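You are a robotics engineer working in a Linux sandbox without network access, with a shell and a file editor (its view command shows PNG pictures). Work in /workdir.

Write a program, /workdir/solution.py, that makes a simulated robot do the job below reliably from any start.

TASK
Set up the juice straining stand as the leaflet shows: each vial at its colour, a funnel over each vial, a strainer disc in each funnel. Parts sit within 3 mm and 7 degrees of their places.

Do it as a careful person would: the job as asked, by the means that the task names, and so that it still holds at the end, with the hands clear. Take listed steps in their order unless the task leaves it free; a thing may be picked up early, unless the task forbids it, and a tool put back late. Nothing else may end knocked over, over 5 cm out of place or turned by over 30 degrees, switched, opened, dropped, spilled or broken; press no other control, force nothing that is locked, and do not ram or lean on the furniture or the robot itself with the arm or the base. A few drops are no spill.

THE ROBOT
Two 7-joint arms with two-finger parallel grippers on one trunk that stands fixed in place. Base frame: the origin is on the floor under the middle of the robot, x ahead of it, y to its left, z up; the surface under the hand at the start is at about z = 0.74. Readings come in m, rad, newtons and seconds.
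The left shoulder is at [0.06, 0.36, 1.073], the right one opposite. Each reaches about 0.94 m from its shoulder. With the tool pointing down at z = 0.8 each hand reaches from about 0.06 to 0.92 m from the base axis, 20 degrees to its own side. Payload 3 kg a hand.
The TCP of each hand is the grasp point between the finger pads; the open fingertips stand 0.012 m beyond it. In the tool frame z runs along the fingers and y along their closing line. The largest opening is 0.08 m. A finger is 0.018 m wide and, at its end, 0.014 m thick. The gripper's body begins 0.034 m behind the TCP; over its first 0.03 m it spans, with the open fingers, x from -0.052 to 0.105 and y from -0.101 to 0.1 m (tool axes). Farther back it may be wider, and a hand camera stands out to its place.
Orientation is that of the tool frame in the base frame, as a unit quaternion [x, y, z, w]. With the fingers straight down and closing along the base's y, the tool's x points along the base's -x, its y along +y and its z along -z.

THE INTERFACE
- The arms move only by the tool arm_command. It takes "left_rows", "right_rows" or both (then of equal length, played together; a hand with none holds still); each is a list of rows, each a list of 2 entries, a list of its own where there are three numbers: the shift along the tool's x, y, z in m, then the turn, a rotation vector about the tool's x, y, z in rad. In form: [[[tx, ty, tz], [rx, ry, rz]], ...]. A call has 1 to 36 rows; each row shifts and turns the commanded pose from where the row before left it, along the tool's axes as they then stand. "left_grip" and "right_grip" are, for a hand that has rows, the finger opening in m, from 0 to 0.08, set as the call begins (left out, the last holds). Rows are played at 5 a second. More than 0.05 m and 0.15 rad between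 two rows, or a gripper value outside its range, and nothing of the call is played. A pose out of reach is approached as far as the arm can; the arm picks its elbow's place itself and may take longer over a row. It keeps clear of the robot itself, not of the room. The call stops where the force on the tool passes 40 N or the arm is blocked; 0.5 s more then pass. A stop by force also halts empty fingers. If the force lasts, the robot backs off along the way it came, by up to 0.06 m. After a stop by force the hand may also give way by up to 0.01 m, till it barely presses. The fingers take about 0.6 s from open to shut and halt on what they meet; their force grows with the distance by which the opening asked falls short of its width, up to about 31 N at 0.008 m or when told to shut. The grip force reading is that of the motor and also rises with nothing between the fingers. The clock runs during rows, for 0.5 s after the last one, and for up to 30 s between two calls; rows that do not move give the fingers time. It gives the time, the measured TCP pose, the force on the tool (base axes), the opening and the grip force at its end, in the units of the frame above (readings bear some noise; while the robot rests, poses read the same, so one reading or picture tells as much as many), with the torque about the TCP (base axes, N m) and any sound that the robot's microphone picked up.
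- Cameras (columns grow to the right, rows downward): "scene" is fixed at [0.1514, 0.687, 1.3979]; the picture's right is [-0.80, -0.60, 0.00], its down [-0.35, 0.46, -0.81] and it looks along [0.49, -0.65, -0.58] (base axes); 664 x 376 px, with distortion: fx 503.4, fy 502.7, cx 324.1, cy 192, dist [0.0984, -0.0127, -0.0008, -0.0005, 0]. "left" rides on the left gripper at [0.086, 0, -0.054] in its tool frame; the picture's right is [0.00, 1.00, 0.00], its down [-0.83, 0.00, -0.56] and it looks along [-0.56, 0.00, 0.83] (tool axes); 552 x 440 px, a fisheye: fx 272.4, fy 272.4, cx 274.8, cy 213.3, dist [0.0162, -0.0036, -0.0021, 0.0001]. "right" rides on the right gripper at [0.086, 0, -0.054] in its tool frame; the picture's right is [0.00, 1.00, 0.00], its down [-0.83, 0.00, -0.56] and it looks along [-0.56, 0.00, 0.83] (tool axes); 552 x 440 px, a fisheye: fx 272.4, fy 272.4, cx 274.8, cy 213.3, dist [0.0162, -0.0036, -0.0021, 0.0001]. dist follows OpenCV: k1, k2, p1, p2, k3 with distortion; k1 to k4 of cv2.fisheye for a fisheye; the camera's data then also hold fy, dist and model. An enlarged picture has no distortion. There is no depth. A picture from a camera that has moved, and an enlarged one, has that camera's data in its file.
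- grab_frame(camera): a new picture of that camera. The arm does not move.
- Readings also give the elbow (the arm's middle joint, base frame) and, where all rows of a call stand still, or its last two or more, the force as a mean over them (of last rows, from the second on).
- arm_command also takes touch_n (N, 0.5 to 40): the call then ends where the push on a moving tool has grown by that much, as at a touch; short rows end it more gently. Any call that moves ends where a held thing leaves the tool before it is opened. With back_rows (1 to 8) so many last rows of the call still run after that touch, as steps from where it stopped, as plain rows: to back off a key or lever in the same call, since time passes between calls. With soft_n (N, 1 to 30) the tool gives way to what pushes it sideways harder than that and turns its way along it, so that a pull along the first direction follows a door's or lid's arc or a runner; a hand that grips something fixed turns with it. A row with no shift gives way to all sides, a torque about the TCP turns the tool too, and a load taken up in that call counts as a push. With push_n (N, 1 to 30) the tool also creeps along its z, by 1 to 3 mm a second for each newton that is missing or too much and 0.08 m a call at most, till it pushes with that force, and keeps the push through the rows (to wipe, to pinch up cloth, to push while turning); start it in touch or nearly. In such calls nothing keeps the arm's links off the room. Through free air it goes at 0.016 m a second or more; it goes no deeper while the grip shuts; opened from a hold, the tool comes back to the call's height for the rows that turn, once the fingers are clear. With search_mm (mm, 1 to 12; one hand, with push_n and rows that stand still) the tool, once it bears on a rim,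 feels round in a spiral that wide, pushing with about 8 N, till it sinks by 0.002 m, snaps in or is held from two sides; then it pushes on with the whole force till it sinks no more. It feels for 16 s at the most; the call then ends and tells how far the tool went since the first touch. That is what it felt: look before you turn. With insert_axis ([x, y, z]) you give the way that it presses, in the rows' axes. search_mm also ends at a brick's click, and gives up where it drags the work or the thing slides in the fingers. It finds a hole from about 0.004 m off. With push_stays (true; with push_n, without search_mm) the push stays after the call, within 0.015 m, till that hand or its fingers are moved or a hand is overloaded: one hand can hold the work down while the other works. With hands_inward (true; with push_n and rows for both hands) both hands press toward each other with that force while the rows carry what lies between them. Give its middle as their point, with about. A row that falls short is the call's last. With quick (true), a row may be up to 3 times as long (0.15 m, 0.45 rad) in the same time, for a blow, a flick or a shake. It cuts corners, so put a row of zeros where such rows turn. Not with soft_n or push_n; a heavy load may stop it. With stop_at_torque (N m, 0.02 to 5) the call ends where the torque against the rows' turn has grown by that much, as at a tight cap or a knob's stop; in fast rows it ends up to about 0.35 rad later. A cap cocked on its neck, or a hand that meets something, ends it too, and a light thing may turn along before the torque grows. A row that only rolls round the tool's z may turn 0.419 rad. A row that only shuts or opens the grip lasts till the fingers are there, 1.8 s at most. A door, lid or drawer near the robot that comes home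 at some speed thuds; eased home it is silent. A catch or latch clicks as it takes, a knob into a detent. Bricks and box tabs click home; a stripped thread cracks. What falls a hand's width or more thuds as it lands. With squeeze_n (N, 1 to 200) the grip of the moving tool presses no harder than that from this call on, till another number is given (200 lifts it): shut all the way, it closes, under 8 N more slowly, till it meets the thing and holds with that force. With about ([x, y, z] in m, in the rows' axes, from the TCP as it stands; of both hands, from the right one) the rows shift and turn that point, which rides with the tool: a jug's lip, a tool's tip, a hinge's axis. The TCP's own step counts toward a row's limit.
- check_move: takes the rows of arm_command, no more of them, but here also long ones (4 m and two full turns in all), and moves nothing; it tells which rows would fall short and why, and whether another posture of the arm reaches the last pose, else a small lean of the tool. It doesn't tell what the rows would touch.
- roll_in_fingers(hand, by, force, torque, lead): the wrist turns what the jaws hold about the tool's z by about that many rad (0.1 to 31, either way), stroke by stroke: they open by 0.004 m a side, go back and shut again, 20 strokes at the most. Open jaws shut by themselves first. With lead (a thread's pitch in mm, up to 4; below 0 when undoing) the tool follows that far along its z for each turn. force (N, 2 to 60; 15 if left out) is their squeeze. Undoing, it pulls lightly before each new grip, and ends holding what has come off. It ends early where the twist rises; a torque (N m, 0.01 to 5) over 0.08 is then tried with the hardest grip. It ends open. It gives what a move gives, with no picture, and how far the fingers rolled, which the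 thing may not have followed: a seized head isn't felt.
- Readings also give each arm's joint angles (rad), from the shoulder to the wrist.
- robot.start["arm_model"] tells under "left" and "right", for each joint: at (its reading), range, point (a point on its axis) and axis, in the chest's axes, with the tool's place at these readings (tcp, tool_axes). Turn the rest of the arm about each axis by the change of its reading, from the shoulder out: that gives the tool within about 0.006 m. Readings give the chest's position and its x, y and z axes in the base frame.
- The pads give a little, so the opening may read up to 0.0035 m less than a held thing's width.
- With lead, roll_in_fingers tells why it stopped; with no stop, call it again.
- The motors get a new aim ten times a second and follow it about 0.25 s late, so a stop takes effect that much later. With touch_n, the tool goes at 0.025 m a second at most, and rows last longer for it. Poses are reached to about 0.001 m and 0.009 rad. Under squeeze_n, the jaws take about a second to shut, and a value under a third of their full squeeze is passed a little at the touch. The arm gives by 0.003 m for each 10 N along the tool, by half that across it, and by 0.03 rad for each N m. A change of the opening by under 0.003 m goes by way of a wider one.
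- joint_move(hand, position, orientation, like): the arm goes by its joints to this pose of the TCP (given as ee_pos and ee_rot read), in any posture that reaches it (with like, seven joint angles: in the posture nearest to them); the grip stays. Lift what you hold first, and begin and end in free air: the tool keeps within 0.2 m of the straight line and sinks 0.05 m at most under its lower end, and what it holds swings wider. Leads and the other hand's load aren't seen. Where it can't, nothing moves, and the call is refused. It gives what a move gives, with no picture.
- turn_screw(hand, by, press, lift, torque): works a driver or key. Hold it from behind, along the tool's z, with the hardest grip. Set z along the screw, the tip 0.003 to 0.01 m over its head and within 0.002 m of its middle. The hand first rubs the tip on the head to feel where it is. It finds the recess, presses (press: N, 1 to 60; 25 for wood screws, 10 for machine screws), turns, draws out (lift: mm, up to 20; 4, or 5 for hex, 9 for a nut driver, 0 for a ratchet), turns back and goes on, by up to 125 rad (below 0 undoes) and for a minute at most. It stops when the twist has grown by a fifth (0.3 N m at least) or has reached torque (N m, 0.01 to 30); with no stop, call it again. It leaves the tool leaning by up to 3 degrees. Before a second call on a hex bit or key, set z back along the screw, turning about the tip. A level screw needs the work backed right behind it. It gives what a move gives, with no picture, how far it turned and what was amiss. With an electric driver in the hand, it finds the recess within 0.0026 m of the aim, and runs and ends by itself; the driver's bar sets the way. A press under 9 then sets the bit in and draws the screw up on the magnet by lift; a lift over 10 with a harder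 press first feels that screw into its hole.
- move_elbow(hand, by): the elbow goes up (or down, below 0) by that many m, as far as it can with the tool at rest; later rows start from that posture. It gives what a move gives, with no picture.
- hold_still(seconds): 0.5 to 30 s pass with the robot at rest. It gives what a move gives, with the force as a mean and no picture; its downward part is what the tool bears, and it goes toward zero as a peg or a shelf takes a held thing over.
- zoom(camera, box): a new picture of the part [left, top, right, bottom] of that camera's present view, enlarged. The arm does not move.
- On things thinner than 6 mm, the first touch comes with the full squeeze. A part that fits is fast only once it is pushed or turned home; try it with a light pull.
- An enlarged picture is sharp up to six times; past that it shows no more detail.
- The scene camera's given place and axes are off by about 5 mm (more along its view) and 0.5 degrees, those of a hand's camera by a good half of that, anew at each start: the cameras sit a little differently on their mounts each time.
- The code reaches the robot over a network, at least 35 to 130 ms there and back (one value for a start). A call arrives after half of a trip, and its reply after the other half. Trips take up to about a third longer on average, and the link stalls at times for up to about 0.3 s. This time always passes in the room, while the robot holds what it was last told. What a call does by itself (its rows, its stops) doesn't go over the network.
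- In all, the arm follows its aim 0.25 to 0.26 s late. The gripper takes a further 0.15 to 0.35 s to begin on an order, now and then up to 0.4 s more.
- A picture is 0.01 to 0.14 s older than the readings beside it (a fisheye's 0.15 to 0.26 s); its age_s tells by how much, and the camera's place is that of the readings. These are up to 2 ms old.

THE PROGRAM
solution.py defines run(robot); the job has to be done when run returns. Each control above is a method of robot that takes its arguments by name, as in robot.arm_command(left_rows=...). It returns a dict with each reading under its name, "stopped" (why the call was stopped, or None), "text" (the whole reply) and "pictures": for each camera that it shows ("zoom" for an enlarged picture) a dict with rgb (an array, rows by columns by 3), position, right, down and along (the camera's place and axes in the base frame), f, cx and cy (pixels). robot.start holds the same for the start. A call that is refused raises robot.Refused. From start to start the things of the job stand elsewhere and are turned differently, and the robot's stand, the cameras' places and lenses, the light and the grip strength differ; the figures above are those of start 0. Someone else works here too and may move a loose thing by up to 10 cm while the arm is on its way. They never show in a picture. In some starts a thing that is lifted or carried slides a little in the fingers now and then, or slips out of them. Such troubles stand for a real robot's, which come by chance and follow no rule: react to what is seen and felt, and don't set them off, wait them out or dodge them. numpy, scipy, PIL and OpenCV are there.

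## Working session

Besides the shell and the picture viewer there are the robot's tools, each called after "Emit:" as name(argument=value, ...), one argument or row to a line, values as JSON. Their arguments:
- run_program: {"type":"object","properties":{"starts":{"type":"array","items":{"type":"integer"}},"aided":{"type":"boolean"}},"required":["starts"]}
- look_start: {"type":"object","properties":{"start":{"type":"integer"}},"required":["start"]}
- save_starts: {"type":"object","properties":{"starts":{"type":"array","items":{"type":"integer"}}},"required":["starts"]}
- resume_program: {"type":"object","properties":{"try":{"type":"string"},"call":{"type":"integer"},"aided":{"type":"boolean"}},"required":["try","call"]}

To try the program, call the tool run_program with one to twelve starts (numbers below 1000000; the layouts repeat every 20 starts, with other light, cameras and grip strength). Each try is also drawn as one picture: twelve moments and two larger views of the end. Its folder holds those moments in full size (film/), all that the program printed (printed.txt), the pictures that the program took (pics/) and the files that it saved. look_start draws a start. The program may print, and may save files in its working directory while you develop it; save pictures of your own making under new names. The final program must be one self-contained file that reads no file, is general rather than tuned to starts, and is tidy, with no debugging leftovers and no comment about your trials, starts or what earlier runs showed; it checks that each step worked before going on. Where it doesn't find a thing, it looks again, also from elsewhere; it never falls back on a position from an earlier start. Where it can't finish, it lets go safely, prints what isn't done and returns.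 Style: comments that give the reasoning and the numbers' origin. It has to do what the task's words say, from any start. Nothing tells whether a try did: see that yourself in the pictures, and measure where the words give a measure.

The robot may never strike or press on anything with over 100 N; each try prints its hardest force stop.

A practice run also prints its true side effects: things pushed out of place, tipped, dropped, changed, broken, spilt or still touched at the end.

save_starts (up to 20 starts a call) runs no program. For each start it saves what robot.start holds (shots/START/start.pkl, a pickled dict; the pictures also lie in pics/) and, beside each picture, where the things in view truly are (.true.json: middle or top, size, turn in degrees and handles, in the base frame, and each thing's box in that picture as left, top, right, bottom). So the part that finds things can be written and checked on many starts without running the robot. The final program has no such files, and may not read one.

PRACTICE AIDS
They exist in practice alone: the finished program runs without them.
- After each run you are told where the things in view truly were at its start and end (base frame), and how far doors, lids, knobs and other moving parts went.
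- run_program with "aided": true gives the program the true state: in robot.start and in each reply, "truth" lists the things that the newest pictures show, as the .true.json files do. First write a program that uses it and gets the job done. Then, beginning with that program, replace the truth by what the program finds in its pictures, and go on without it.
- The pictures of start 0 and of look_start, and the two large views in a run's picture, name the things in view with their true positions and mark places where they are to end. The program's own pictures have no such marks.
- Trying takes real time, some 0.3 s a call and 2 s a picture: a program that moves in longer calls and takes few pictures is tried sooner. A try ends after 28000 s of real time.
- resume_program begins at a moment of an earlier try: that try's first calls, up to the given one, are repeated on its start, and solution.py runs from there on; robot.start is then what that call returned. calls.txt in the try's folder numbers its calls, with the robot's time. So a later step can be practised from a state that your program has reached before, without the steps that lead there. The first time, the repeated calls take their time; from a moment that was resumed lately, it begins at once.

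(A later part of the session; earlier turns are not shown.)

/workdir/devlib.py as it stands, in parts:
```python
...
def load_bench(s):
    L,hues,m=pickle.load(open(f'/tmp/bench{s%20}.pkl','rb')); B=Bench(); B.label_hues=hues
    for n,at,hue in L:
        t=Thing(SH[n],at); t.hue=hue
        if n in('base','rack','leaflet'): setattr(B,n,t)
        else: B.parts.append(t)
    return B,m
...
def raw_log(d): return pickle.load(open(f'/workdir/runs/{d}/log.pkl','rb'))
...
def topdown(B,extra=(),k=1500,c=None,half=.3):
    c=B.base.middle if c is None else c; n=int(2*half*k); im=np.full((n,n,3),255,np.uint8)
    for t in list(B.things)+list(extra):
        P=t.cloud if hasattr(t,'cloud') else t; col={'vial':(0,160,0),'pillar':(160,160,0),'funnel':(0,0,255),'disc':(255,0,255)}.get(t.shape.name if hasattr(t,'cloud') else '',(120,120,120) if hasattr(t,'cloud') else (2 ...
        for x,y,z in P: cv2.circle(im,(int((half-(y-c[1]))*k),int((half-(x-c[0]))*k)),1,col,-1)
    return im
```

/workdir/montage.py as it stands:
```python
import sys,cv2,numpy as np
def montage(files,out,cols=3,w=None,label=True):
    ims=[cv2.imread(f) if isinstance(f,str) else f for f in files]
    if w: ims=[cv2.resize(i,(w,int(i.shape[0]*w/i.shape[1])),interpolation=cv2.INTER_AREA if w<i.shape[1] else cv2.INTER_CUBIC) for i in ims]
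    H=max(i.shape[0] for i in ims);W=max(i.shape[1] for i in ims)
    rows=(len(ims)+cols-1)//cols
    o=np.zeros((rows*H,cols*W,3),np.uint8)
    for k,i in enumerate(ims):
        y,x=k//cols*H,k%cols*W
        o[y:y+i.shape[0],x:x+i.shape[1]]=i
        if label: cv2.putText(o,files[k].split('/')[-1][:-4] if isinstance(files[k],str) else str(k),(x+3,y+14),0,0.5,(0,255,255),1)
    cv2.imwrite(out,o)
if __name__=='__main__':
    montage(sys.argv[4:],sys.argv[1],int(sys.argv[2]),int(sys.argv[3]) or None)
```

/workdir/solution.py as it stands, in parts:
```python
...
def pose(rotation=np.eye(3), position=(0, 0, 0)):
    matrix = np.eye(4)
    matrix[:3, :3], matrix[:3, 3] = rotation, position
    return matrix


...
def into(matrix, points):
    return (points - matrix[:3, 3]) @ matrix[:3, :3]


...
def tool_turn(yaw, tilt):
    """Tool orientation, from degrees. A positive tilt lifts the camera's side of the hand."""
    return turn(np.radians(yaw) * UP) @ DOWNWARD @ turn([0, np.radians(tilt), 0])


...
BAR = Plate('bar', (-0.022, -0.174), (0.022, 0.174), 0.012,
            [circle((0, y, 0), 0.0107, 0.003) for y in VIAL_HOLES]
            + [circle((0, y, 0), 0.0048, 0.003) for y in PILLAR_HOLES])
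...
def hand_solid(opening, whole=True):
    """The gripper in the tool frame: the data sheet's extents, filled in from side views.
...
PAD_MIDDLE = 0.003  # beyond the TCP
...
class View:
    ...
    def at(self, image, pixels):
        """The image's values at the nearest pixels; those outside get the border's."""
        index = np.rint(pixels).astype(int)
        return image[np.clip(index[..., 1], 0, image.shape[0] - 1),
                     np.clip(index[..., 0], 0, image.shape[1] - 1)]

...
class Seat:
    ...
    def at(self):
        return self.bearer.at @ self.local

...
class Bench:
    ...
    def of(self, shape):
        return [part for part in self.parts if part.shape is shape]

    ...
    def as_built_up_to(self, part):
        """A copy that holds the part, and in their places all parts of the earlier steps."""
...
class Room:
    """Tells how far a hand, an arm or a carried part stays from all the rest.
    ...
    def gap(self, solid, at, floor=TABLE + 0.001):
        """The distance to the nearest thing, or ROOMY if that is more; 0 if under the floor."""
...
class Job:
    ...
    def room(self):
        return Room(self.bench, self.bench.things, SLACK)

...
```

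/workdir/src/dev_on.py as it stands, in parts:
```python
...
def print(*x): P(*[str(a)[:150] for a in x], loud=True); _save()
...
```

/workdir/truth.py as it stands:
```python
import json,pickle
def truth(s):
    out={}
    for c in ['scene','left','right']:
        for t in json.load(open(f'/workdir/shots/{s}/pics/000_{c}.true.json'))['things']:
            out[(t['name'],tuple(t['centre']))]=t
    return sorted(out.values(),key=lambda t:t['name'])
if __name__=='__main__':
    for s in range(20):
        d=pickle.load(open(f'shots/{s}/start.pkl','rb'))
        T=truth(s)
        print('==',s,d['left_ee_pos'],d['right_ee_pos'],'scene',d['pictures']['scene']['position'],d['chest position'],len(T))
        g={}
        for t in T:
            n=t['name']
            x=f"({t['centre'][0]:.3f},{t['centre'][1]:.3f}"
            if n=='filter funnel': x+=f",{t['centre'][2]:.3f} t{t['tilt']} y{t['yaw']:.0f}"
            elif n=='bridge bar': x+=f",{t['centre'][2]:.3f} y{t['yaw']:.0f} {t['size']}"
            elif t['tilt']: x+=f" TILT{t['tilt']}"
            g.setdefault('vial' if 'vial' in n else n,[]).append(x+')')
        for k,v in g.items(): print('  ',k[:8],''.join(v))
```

```bash
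cd /workdir && grep -H -E "left the tool" runs/0*/dbg.txt runs/0*/printed.txt 2>/dev/null | grep -v "Taking" | cut -c1-130; echo; grep -h "held" runs/012_*/dbg.txt runs/013_*/dbg.txt | grep slip | awk '{gsub(/[()\[\]]/," "); s=sqrt($8*$8+$9*$9+$10*$10); if (s>2.5) print}' | head -30; grep -A12 "left the tool" runs/012_start37/dbg.txt | cut -c1-170 | head -30
```

```text
runs/012_start37/dbg.txt: 158.8   STOP left [ 0.558 -0.006  0.834] stopped in row 26 (left hand): the held thing left the tool; th
runs/013_start46/dbg.txt: 213.0   STOP left [0.563 0.201 0.894] stopped in row 12 (left hand): the held thing left the tool; the c
runs/013_start49/dbg.txt: 394.3   STOP left [0.53  0.268 0.85 ] stopped in row 7 (left hand): the held thing left the tool; the co
runs/013_start54/dbg.txt: 488.0   STOP left [0.639 0.251 0.879] stopped in row 13 (left hand): the held thing left the tool; the c
runs/011_start24/printed.txt:Trying again: the right hand did not arrive: stopped in row 12 (right hand): the held thing left the 
runs/011_start24/printed.txt: 463.5 trouble the right hand did not arrive: stopped in row 12 (right hand): the held thing left the
runs/011_start25/printed.txt:Trying again: the left hand did not arrive: stopped in row 10 (left hand): the held thing left the to
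runs/011_start25/printed.txt: 163.8 trouble the left hand did not arrive: stopped in row 10 (left hand): the held thing left the t

 155.0   held view 19 sc 0.69 slip  -2.7 0.0 1.7   -0.4  1.9  0.   w 0.0269
 624.7   held view 58 sc 0.62 slip  -4.6 0.7 3.2    0.1  4.2 -0.   w 0.012
 256.9   held view 28 sc 0.86 slip  0.3 -0.0 14.7    1.  -1.1 -0.1  w 0.0269
 154.5   held view 19 sc 0.54 slip  -2.0 0.2 1.7    0.2  1.5 -0.   w 0.0415
 575.5   held view 55 sc 0.56 slip  -4.8 0.4 0.1    0.  40.4  0.1  w 0.0269
 581.0   held view 56 sc 0.72 slip  2.2 0.0 -2.8    0.1 18.1 -0.1  w 0.0272
 158.8   STOP left [ 0.558 -0.006  0.834] stopped in row 26 (left hand): the held thing left the tool; the commanded pose is now the measured one
 158.8 Taking stock: the left hand did not arrive: stopped in row 26 (left hand): the held thing left the tool; the commanded pose is now the measured one.
 177.3 refit vial [0.677 0.211 0.771] lean 0 hd -97 (-1.8 1.4 -0.0) sc 0.79 sh 1.00 True [20] 
 177.3 refit vial [0.668 0.277 0.771] lean 0 hd -47 (-1.5 2.0 -0.0) sc 0.87 sh 0.63 True [20] 
 177.3 refit funnel [ 0.681 -0.307  0.768] lean 0 hd -172 (-0.7 -2.5 0.0) sc 0.70 sh 0.67 True [20] 
 177.3 admit vial [ 0.558 -0.006  0.779] lean 0 hd 38 True hue -141 placed
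 177.3 found; lack [] base [0.5585 0.0493 0.761 ] rack True leaflet True real 356
 177.3 plan vial [0.677 0.211 0.771] lean 0 hd -97 left gap 11 150/-0>135/-0 to [0.558 0.105 0.748] draw (0.0 0.0 0.0) 5s
 190.8   feel 6 (0.6 0.7 -0.1) 6mr F [0.1, -0.5, -0.5] w 0.0404 
 195.4   held view 23 sc 0.81 slip (0.7 0.3 -0.2) [ 0.7 -0.5 -0. ] w 0.0276
 197.7   feel 4 (-1.4 -1.3 -0.1) 9mr F [-0.3, -0.7, 0.8] w 0.0276 
 204.7   feel 3 (0.0 -0.1 4.5) 5mr F [-0.3, 0.0, 0.7] w 0.0276 stopped in row 14 (left hand):
 208.1 placed vial (0.1 -0.7 0.0) view 24
 208.1 plan vial [0.667 0.276 0.771] lean 0 hd -49 left gap 12 135/-0>135/0 to [ 0.558 -0.063  0.748] draw (0.0 0.0 0.0) 2s
```

```bash
cd /workdir && export OMP_NUM_THREADS=1 OPENBLAS_NUM_THREADS=1 && ls /tmp/bench*.pkl | wc -l; cat > t22.py <<'E'
from devlib import *
import solution as S
ims=[]
for s in range(20):
    try: B,m=load_bench(s)
    except Exception as x: print(s,'none'); continue
    ims.append(topdown(B,k=330,half=.62))
    if not B.of(BAR): print(s,'no bar'); continue
    bar=B.of(BAR)[0]; later=B.as_built_up_to(bar); room=Room(later,[t for t in later.things if t is not bar]); o=[]
    for y in np.arange(-.09,.091,.015):
        g=0
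        for yaw in (90,-90):
            R=tool_turn(yaw,0); pick=bar.at@pose(R,np.array([0,y,-.0015])-PAD_MIDDLE*R[:,2]); g=max(g,room.gap(hand_solid(.056),pick))
        o.append(int(g*1e3))
    print(s,'bar',into(B.base.at,bar.middle)[:2],f'{np.degrees(np.arctan2(bar.at[1,0],bar.at[0,0])):.0f}',o,'leaflet',into(B.base.at,B.leaflet.middle)[:2])
montage([i[...,::-1] for i in ims],'view/a.png',5,400)
E
python t22.py
```

```text
14
0 bar [0.133 0.145] 1 [12, 12, 12, 12, 12, 12, 12, 12, 12, 12, 12, 12, 12] leaflet [0.239 0.018]
1 bar [-0.142 -0.012] -5 [12, 12, 12, 12, 12, 12, 12, 12, 12, 12, 12, 12, 12] leaflet [ 0.158 -0.04 ]Traceback (most recent call last):
  File "/workdir/t22.py", line 15, in <module>
    print(s,'bar',into(B.base.at,bar.middle)[:2],f'{np.degrees(np.arctan2(bar.at[1,0],bar.at[0,0])):.0f}',o,'leaflet',into(B.base.at,B.leaflet.middle)[:2])
                                                                                                                                     ^^^^^^^^^^^^^^^^
AttributeError: 'NoneType' object has no attribute 'middle'
```

```bash
cd /workdir && export OMP_NUM_THREADS=1 OPENBLAS_NUM_THREADS=1 && cp solution.py /tmp/sol_before5.py && (python t6.py 20 21 22 23 24 25 26 > /tmp/t6a.txt 2>&1 & python t6.py 27 28 29 30 31 32 33 > /tmp/t6b.txt 2>&1; wait); cat /tmp/t6a.txt /tmp/t6b.txt | cut -c1-260
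cat > t23.py <<'E'
from devlib import *
for d in ('012_start34','012_start35','012_start36','012_start37','013_start38','012_start39'):
    s=int(d[-2:]); L=raw_log(d)
    e=next(e for e in L if len(e['things'])==21)
    pickle.dump(([(n,at,h) for n,at,h,_ in e['things']],e['hues'],None),open(f'/tmp/bench{s%20}.pkl','wb')); print(s,e['t'])
E
python t23.py; mkdir -p benches; cp /tmp/bench*.pkl benches/
```

```text
20 lack [] [] t 9+25+21 base 0.68 rack 0.63 leaf 0.64 min 0.63 rej [(0.29, 'funnel'), (0.27, 'funnel')] | funnel [ 0.713 -0.161  0.762] 48 0.77 | funnel [ 0.72  -0.129  0.771] 22 0.24 | funnel [ 0.96  -0.136  0.759] 45 0.23 ;funnel d 0.5 true 48
21 lack [] [] t 9+26+0 base 0.46 rack 0.57 leaf 0.58 min 0.59 rej [] ;vial d 2.6 true 0
22 lack [] [] t 8+23+38 base 0.69 rack 0.60 leaf 0.64 min 0.60 rej [(0.57, 'vial'), (0.53, 'vial'), (0.33, 'funnel')] | vial [0.547 0.448 0.773] 2 0.58 | vial [0.536 0.506 0.774] 2 0.57 | vial [ 0.54  -0.36   0.756] 87 0.37 | vial [0.761 0.147 0.753] 90 0.32 |
23 lack [] [] t 9+25+18 base 0.74 rack 0.52 leaf 0.56 min 0.64 rej [(0.21, 'funnel')] | funnel [ 0.653 -0.472  0.76 ] 88 0.63 | funnel [ 0.663 -0.498  0.761] 92 0.57 | funnel [ 0.53  -0.272  0.771] 174 0.23 ;disc d 2.0 true 0 ;funnel d 1.6 true 90
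more views
24 lack [] [] t 11+26+19 base 0.35 rack 0.50 leaf 0.71 min 0.63 rej [(0.21, 'funnel'), (0.2, 'funnel')] | funnel [ 0.767 -0.345  0.761] 88 0.64 | funnel [ 0.789 -0.362  0.762] 91 0.57 | funnel [ 0.81  -0.38   0.759] 85 0.33 | funnel [ 0.541 -0.288  0.77 ] 174 
25 lack [] [] t 8+21+0 base 0.79 rack 0.62 leaf 0.71 min 0.64 rej [(0.21, 'funnel')]
26 lack [] [] t 8+22+16 base 0.74 rack 0.61 leaf 0.70 min 0.63 rej [(0.2, 'funnel')] | funnel [ 0.659 -0.333  0.759] 59 0.52 | funnel [ 0.693 -0.335  0.761] 72 0.26 | funnel [ 0.737 -0.202  0.756] 67 0.25 ;funnel d 100.7 true ?
27 lack [] [] t 9+33+0 base 0.68 rack 0.43 leaf 0.65 min 0.66 rej [(0.27, 'funnel'), (0.21, 'funnel')]
28 lack [] [] t 9+25+0 base 0.75 rack 0.62 leaf 0.71 min 0.68 rej [(0.26, 'funnel')]
29 lack [] [] t 10+24+21 base 0.82 rack 0.51 leaf 0.70 min 0.66 rej [(0.23, 'funnel')] | funnel [ 0.712 -0.356  0.758] 58 0.57 | funnel [0.768 0.112 0.769] 57 0.30 | funnel [0.616 0.284 0.76 ] 91 0.26 | funnel [ 0.455 -0.268  0.769] 177 0.23 ;vial d 2.4 true 0
30 lack [] [] t 9+23+0 base 0.60 rack 0.51 leaf 0.74 min 0.63 rej [(0.27, 'funnel'), (0.21, 'funnel')]
31 lack [] [] t 8+22+18 base 0.69 rack 0.60 leaf 0.72 min 0.62 rej [(0.29, 'funnel'), (0.27, 'funnel'), (0.21, 'funnel')] | funnel [ 0.717 -0.413  0.762] 88 0.57 | funnel [ 0.716 -0.44   0.763] 92 0.53 | funnel [ 0.832 -0.283  0.758] 92 0.27 ;funnel d 88.7 tru
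32 lack [] [] t 9+25+12 base 0.63 rack 0.54 leaf 0.62 min 0.58 rej [(0.55, 'vial'), (0.23, 'funnel'), (0.21, 'funnel')] | vial [0.549 0.48  0.772] 1 0.57 | vial [ 0.827 -0.079  0.754] 89 0.36 | vial [0.816 0.033 0.751] 90 0.29
33 lack [] [] t 7+21+19 base 0.82 rack 0.72 leaf 0.70 min 0.68 rej [(0.33, 'funnel'), (0.22, 'funnel')] | funnel [ 0.657 -0.161  0.762] 49 0.75 | funnel [ 0.774 -0.204  0.758] 59 0.68 | funnel [ 0.806 -0.205  0.758] 65 0.31 | funnel [ 0.601 -0.363  0.768] 172 
34 84.8
35 82.5
36 116.6
37 79.5
38 83.9
39 116.0
```

```bash
cd /workdir && export OMP_NUM_THREADS=1 OPENBLAS_NUM_THREADS=1 && sed -i "s#/tmp/bench{s%20}.pkl#/workdir/benches/bench{s%20}.pkl#" devlib.py t6.py && python t22.py
```

```text
0 bar [0.133 0.145] 1 [12, 12, 12, 12, 12, 12, 12, 12, 12, 12, 12, 12, 12] leaflet [0.239 0.018]
1 bar [-0.142 -0.012] -5 [12, 12, 12, 12, 12, 12, 12, 12, 12, 12, 12, 12, 12] leaflet [ 0.158 -0.04 ]
2 bar [-0.122  0.034] 3 [1, 1, 4, 4, 4, 4, 6, 6, 6, 7, 9, 9, 9] leaflet [ 0.2  -0.02]
3 bar [-0.124  0.002] -13 [12, 12, 12, 12, 12, 11, 5, 5, 5, 0, 0, 0, 0] leaflet [ 0.137 -0.059]
4 bar [-0.137  0.022] -3 [12, 12, 12, 12, 12, 12, 12, 12, 12, 12, 12, 12, 12] leaflet [ 0.207 -0.136]
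5 bar [-0.137  0.034] -13 [12, 12, 12, 12, 12, 12, 12, 12, 12, 12, 11, 1, 0] leaflet [0.206 0.068]
6 bar [-0.123  0.031] -7 [12, 12, 12, 10, 9, 9, 8, 2, 2, 2, 2, 0, 0] leaflet [0.215 0.041]
7 bar [-0.108  0.008] 2 [0, 0, 0, 0, 0, 0, 0, 0, 0, 0, 0, 0, 0] leaflet [0.163 0.06 ]
8 bar [-0.116  0.004] -9 [12, 9, 7, 7, 7, 0, 0, 0, 0, 0, 0, 0, 0] leaflet [0.215 0.033]
9 bar [-0.136  0.021] 6 [11, 11, 12, 12, 12, 12, 12, 12, 12, 12, 12, 12, 12] leaflet [ 0.177 -0.013]
10 bar [-0.119  0.013] -0 [3, 3, 3, 3, 3, 3, 3, 3, 2, 2, 2, 2, 2] leaflet [0.204 0.152]
11 bar [-0.148  0.029] -1 [12, 12, 12, 12, 12, 12, 12, 12, 12, 12, 12, 12, 12] leaflet [ 0.203 -0.001]
12 bar [-0.142 -0.005] -5 [12, 12, 12, 12, 12, 12, 12, 12, 12, 12, 12, 12, 12] leaflet [0.229 0.075]
13 bar [0.111 0.112] -2 [0, 0, 0, 0, 0, 0, 0, 0, 0, 0, 0, 0, 0] leaflet [0.194 0.012]
14 bar [-0.145  0.028] 5 [12, 12, 12, 12, 12, 12, 12, 12, 12, 12, 12, 12, 12] leaflet [0.207 0.002]
15 bar [-0.135 -0.019] -2 [12, 12, 12, 12, 12, 12, 12, 12, 12, 12, 12, 12, 12] leaflet [ 0.192 -0.088]
16 bar [-0.151 -0.042] -0 [12, 12, 12, 12, 12, 12, 12, 12, 12, 12, 12, 12, 12] leaflet [0.161 0.021]
17 bar [-0.101 -0.019] -2 [0, 0, 0, 0, 0, 0, 0, 0, 0, 0, 0, 0, 0] leaflet [0.196 0.025]
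18 bar [-0.093  0.011] -2 [0, 0, 0, 0, 0, 0, 0, 0, 0, 0, 0, 0, 0] leaflet [ 0.179 -0.051]
19 bar [-0.124  0.025] -2 [10, 10, 10, 8, 8, 8, 8, 7, 7, 7, 6, 5, 5] leaflet [0.2   0.117]
```

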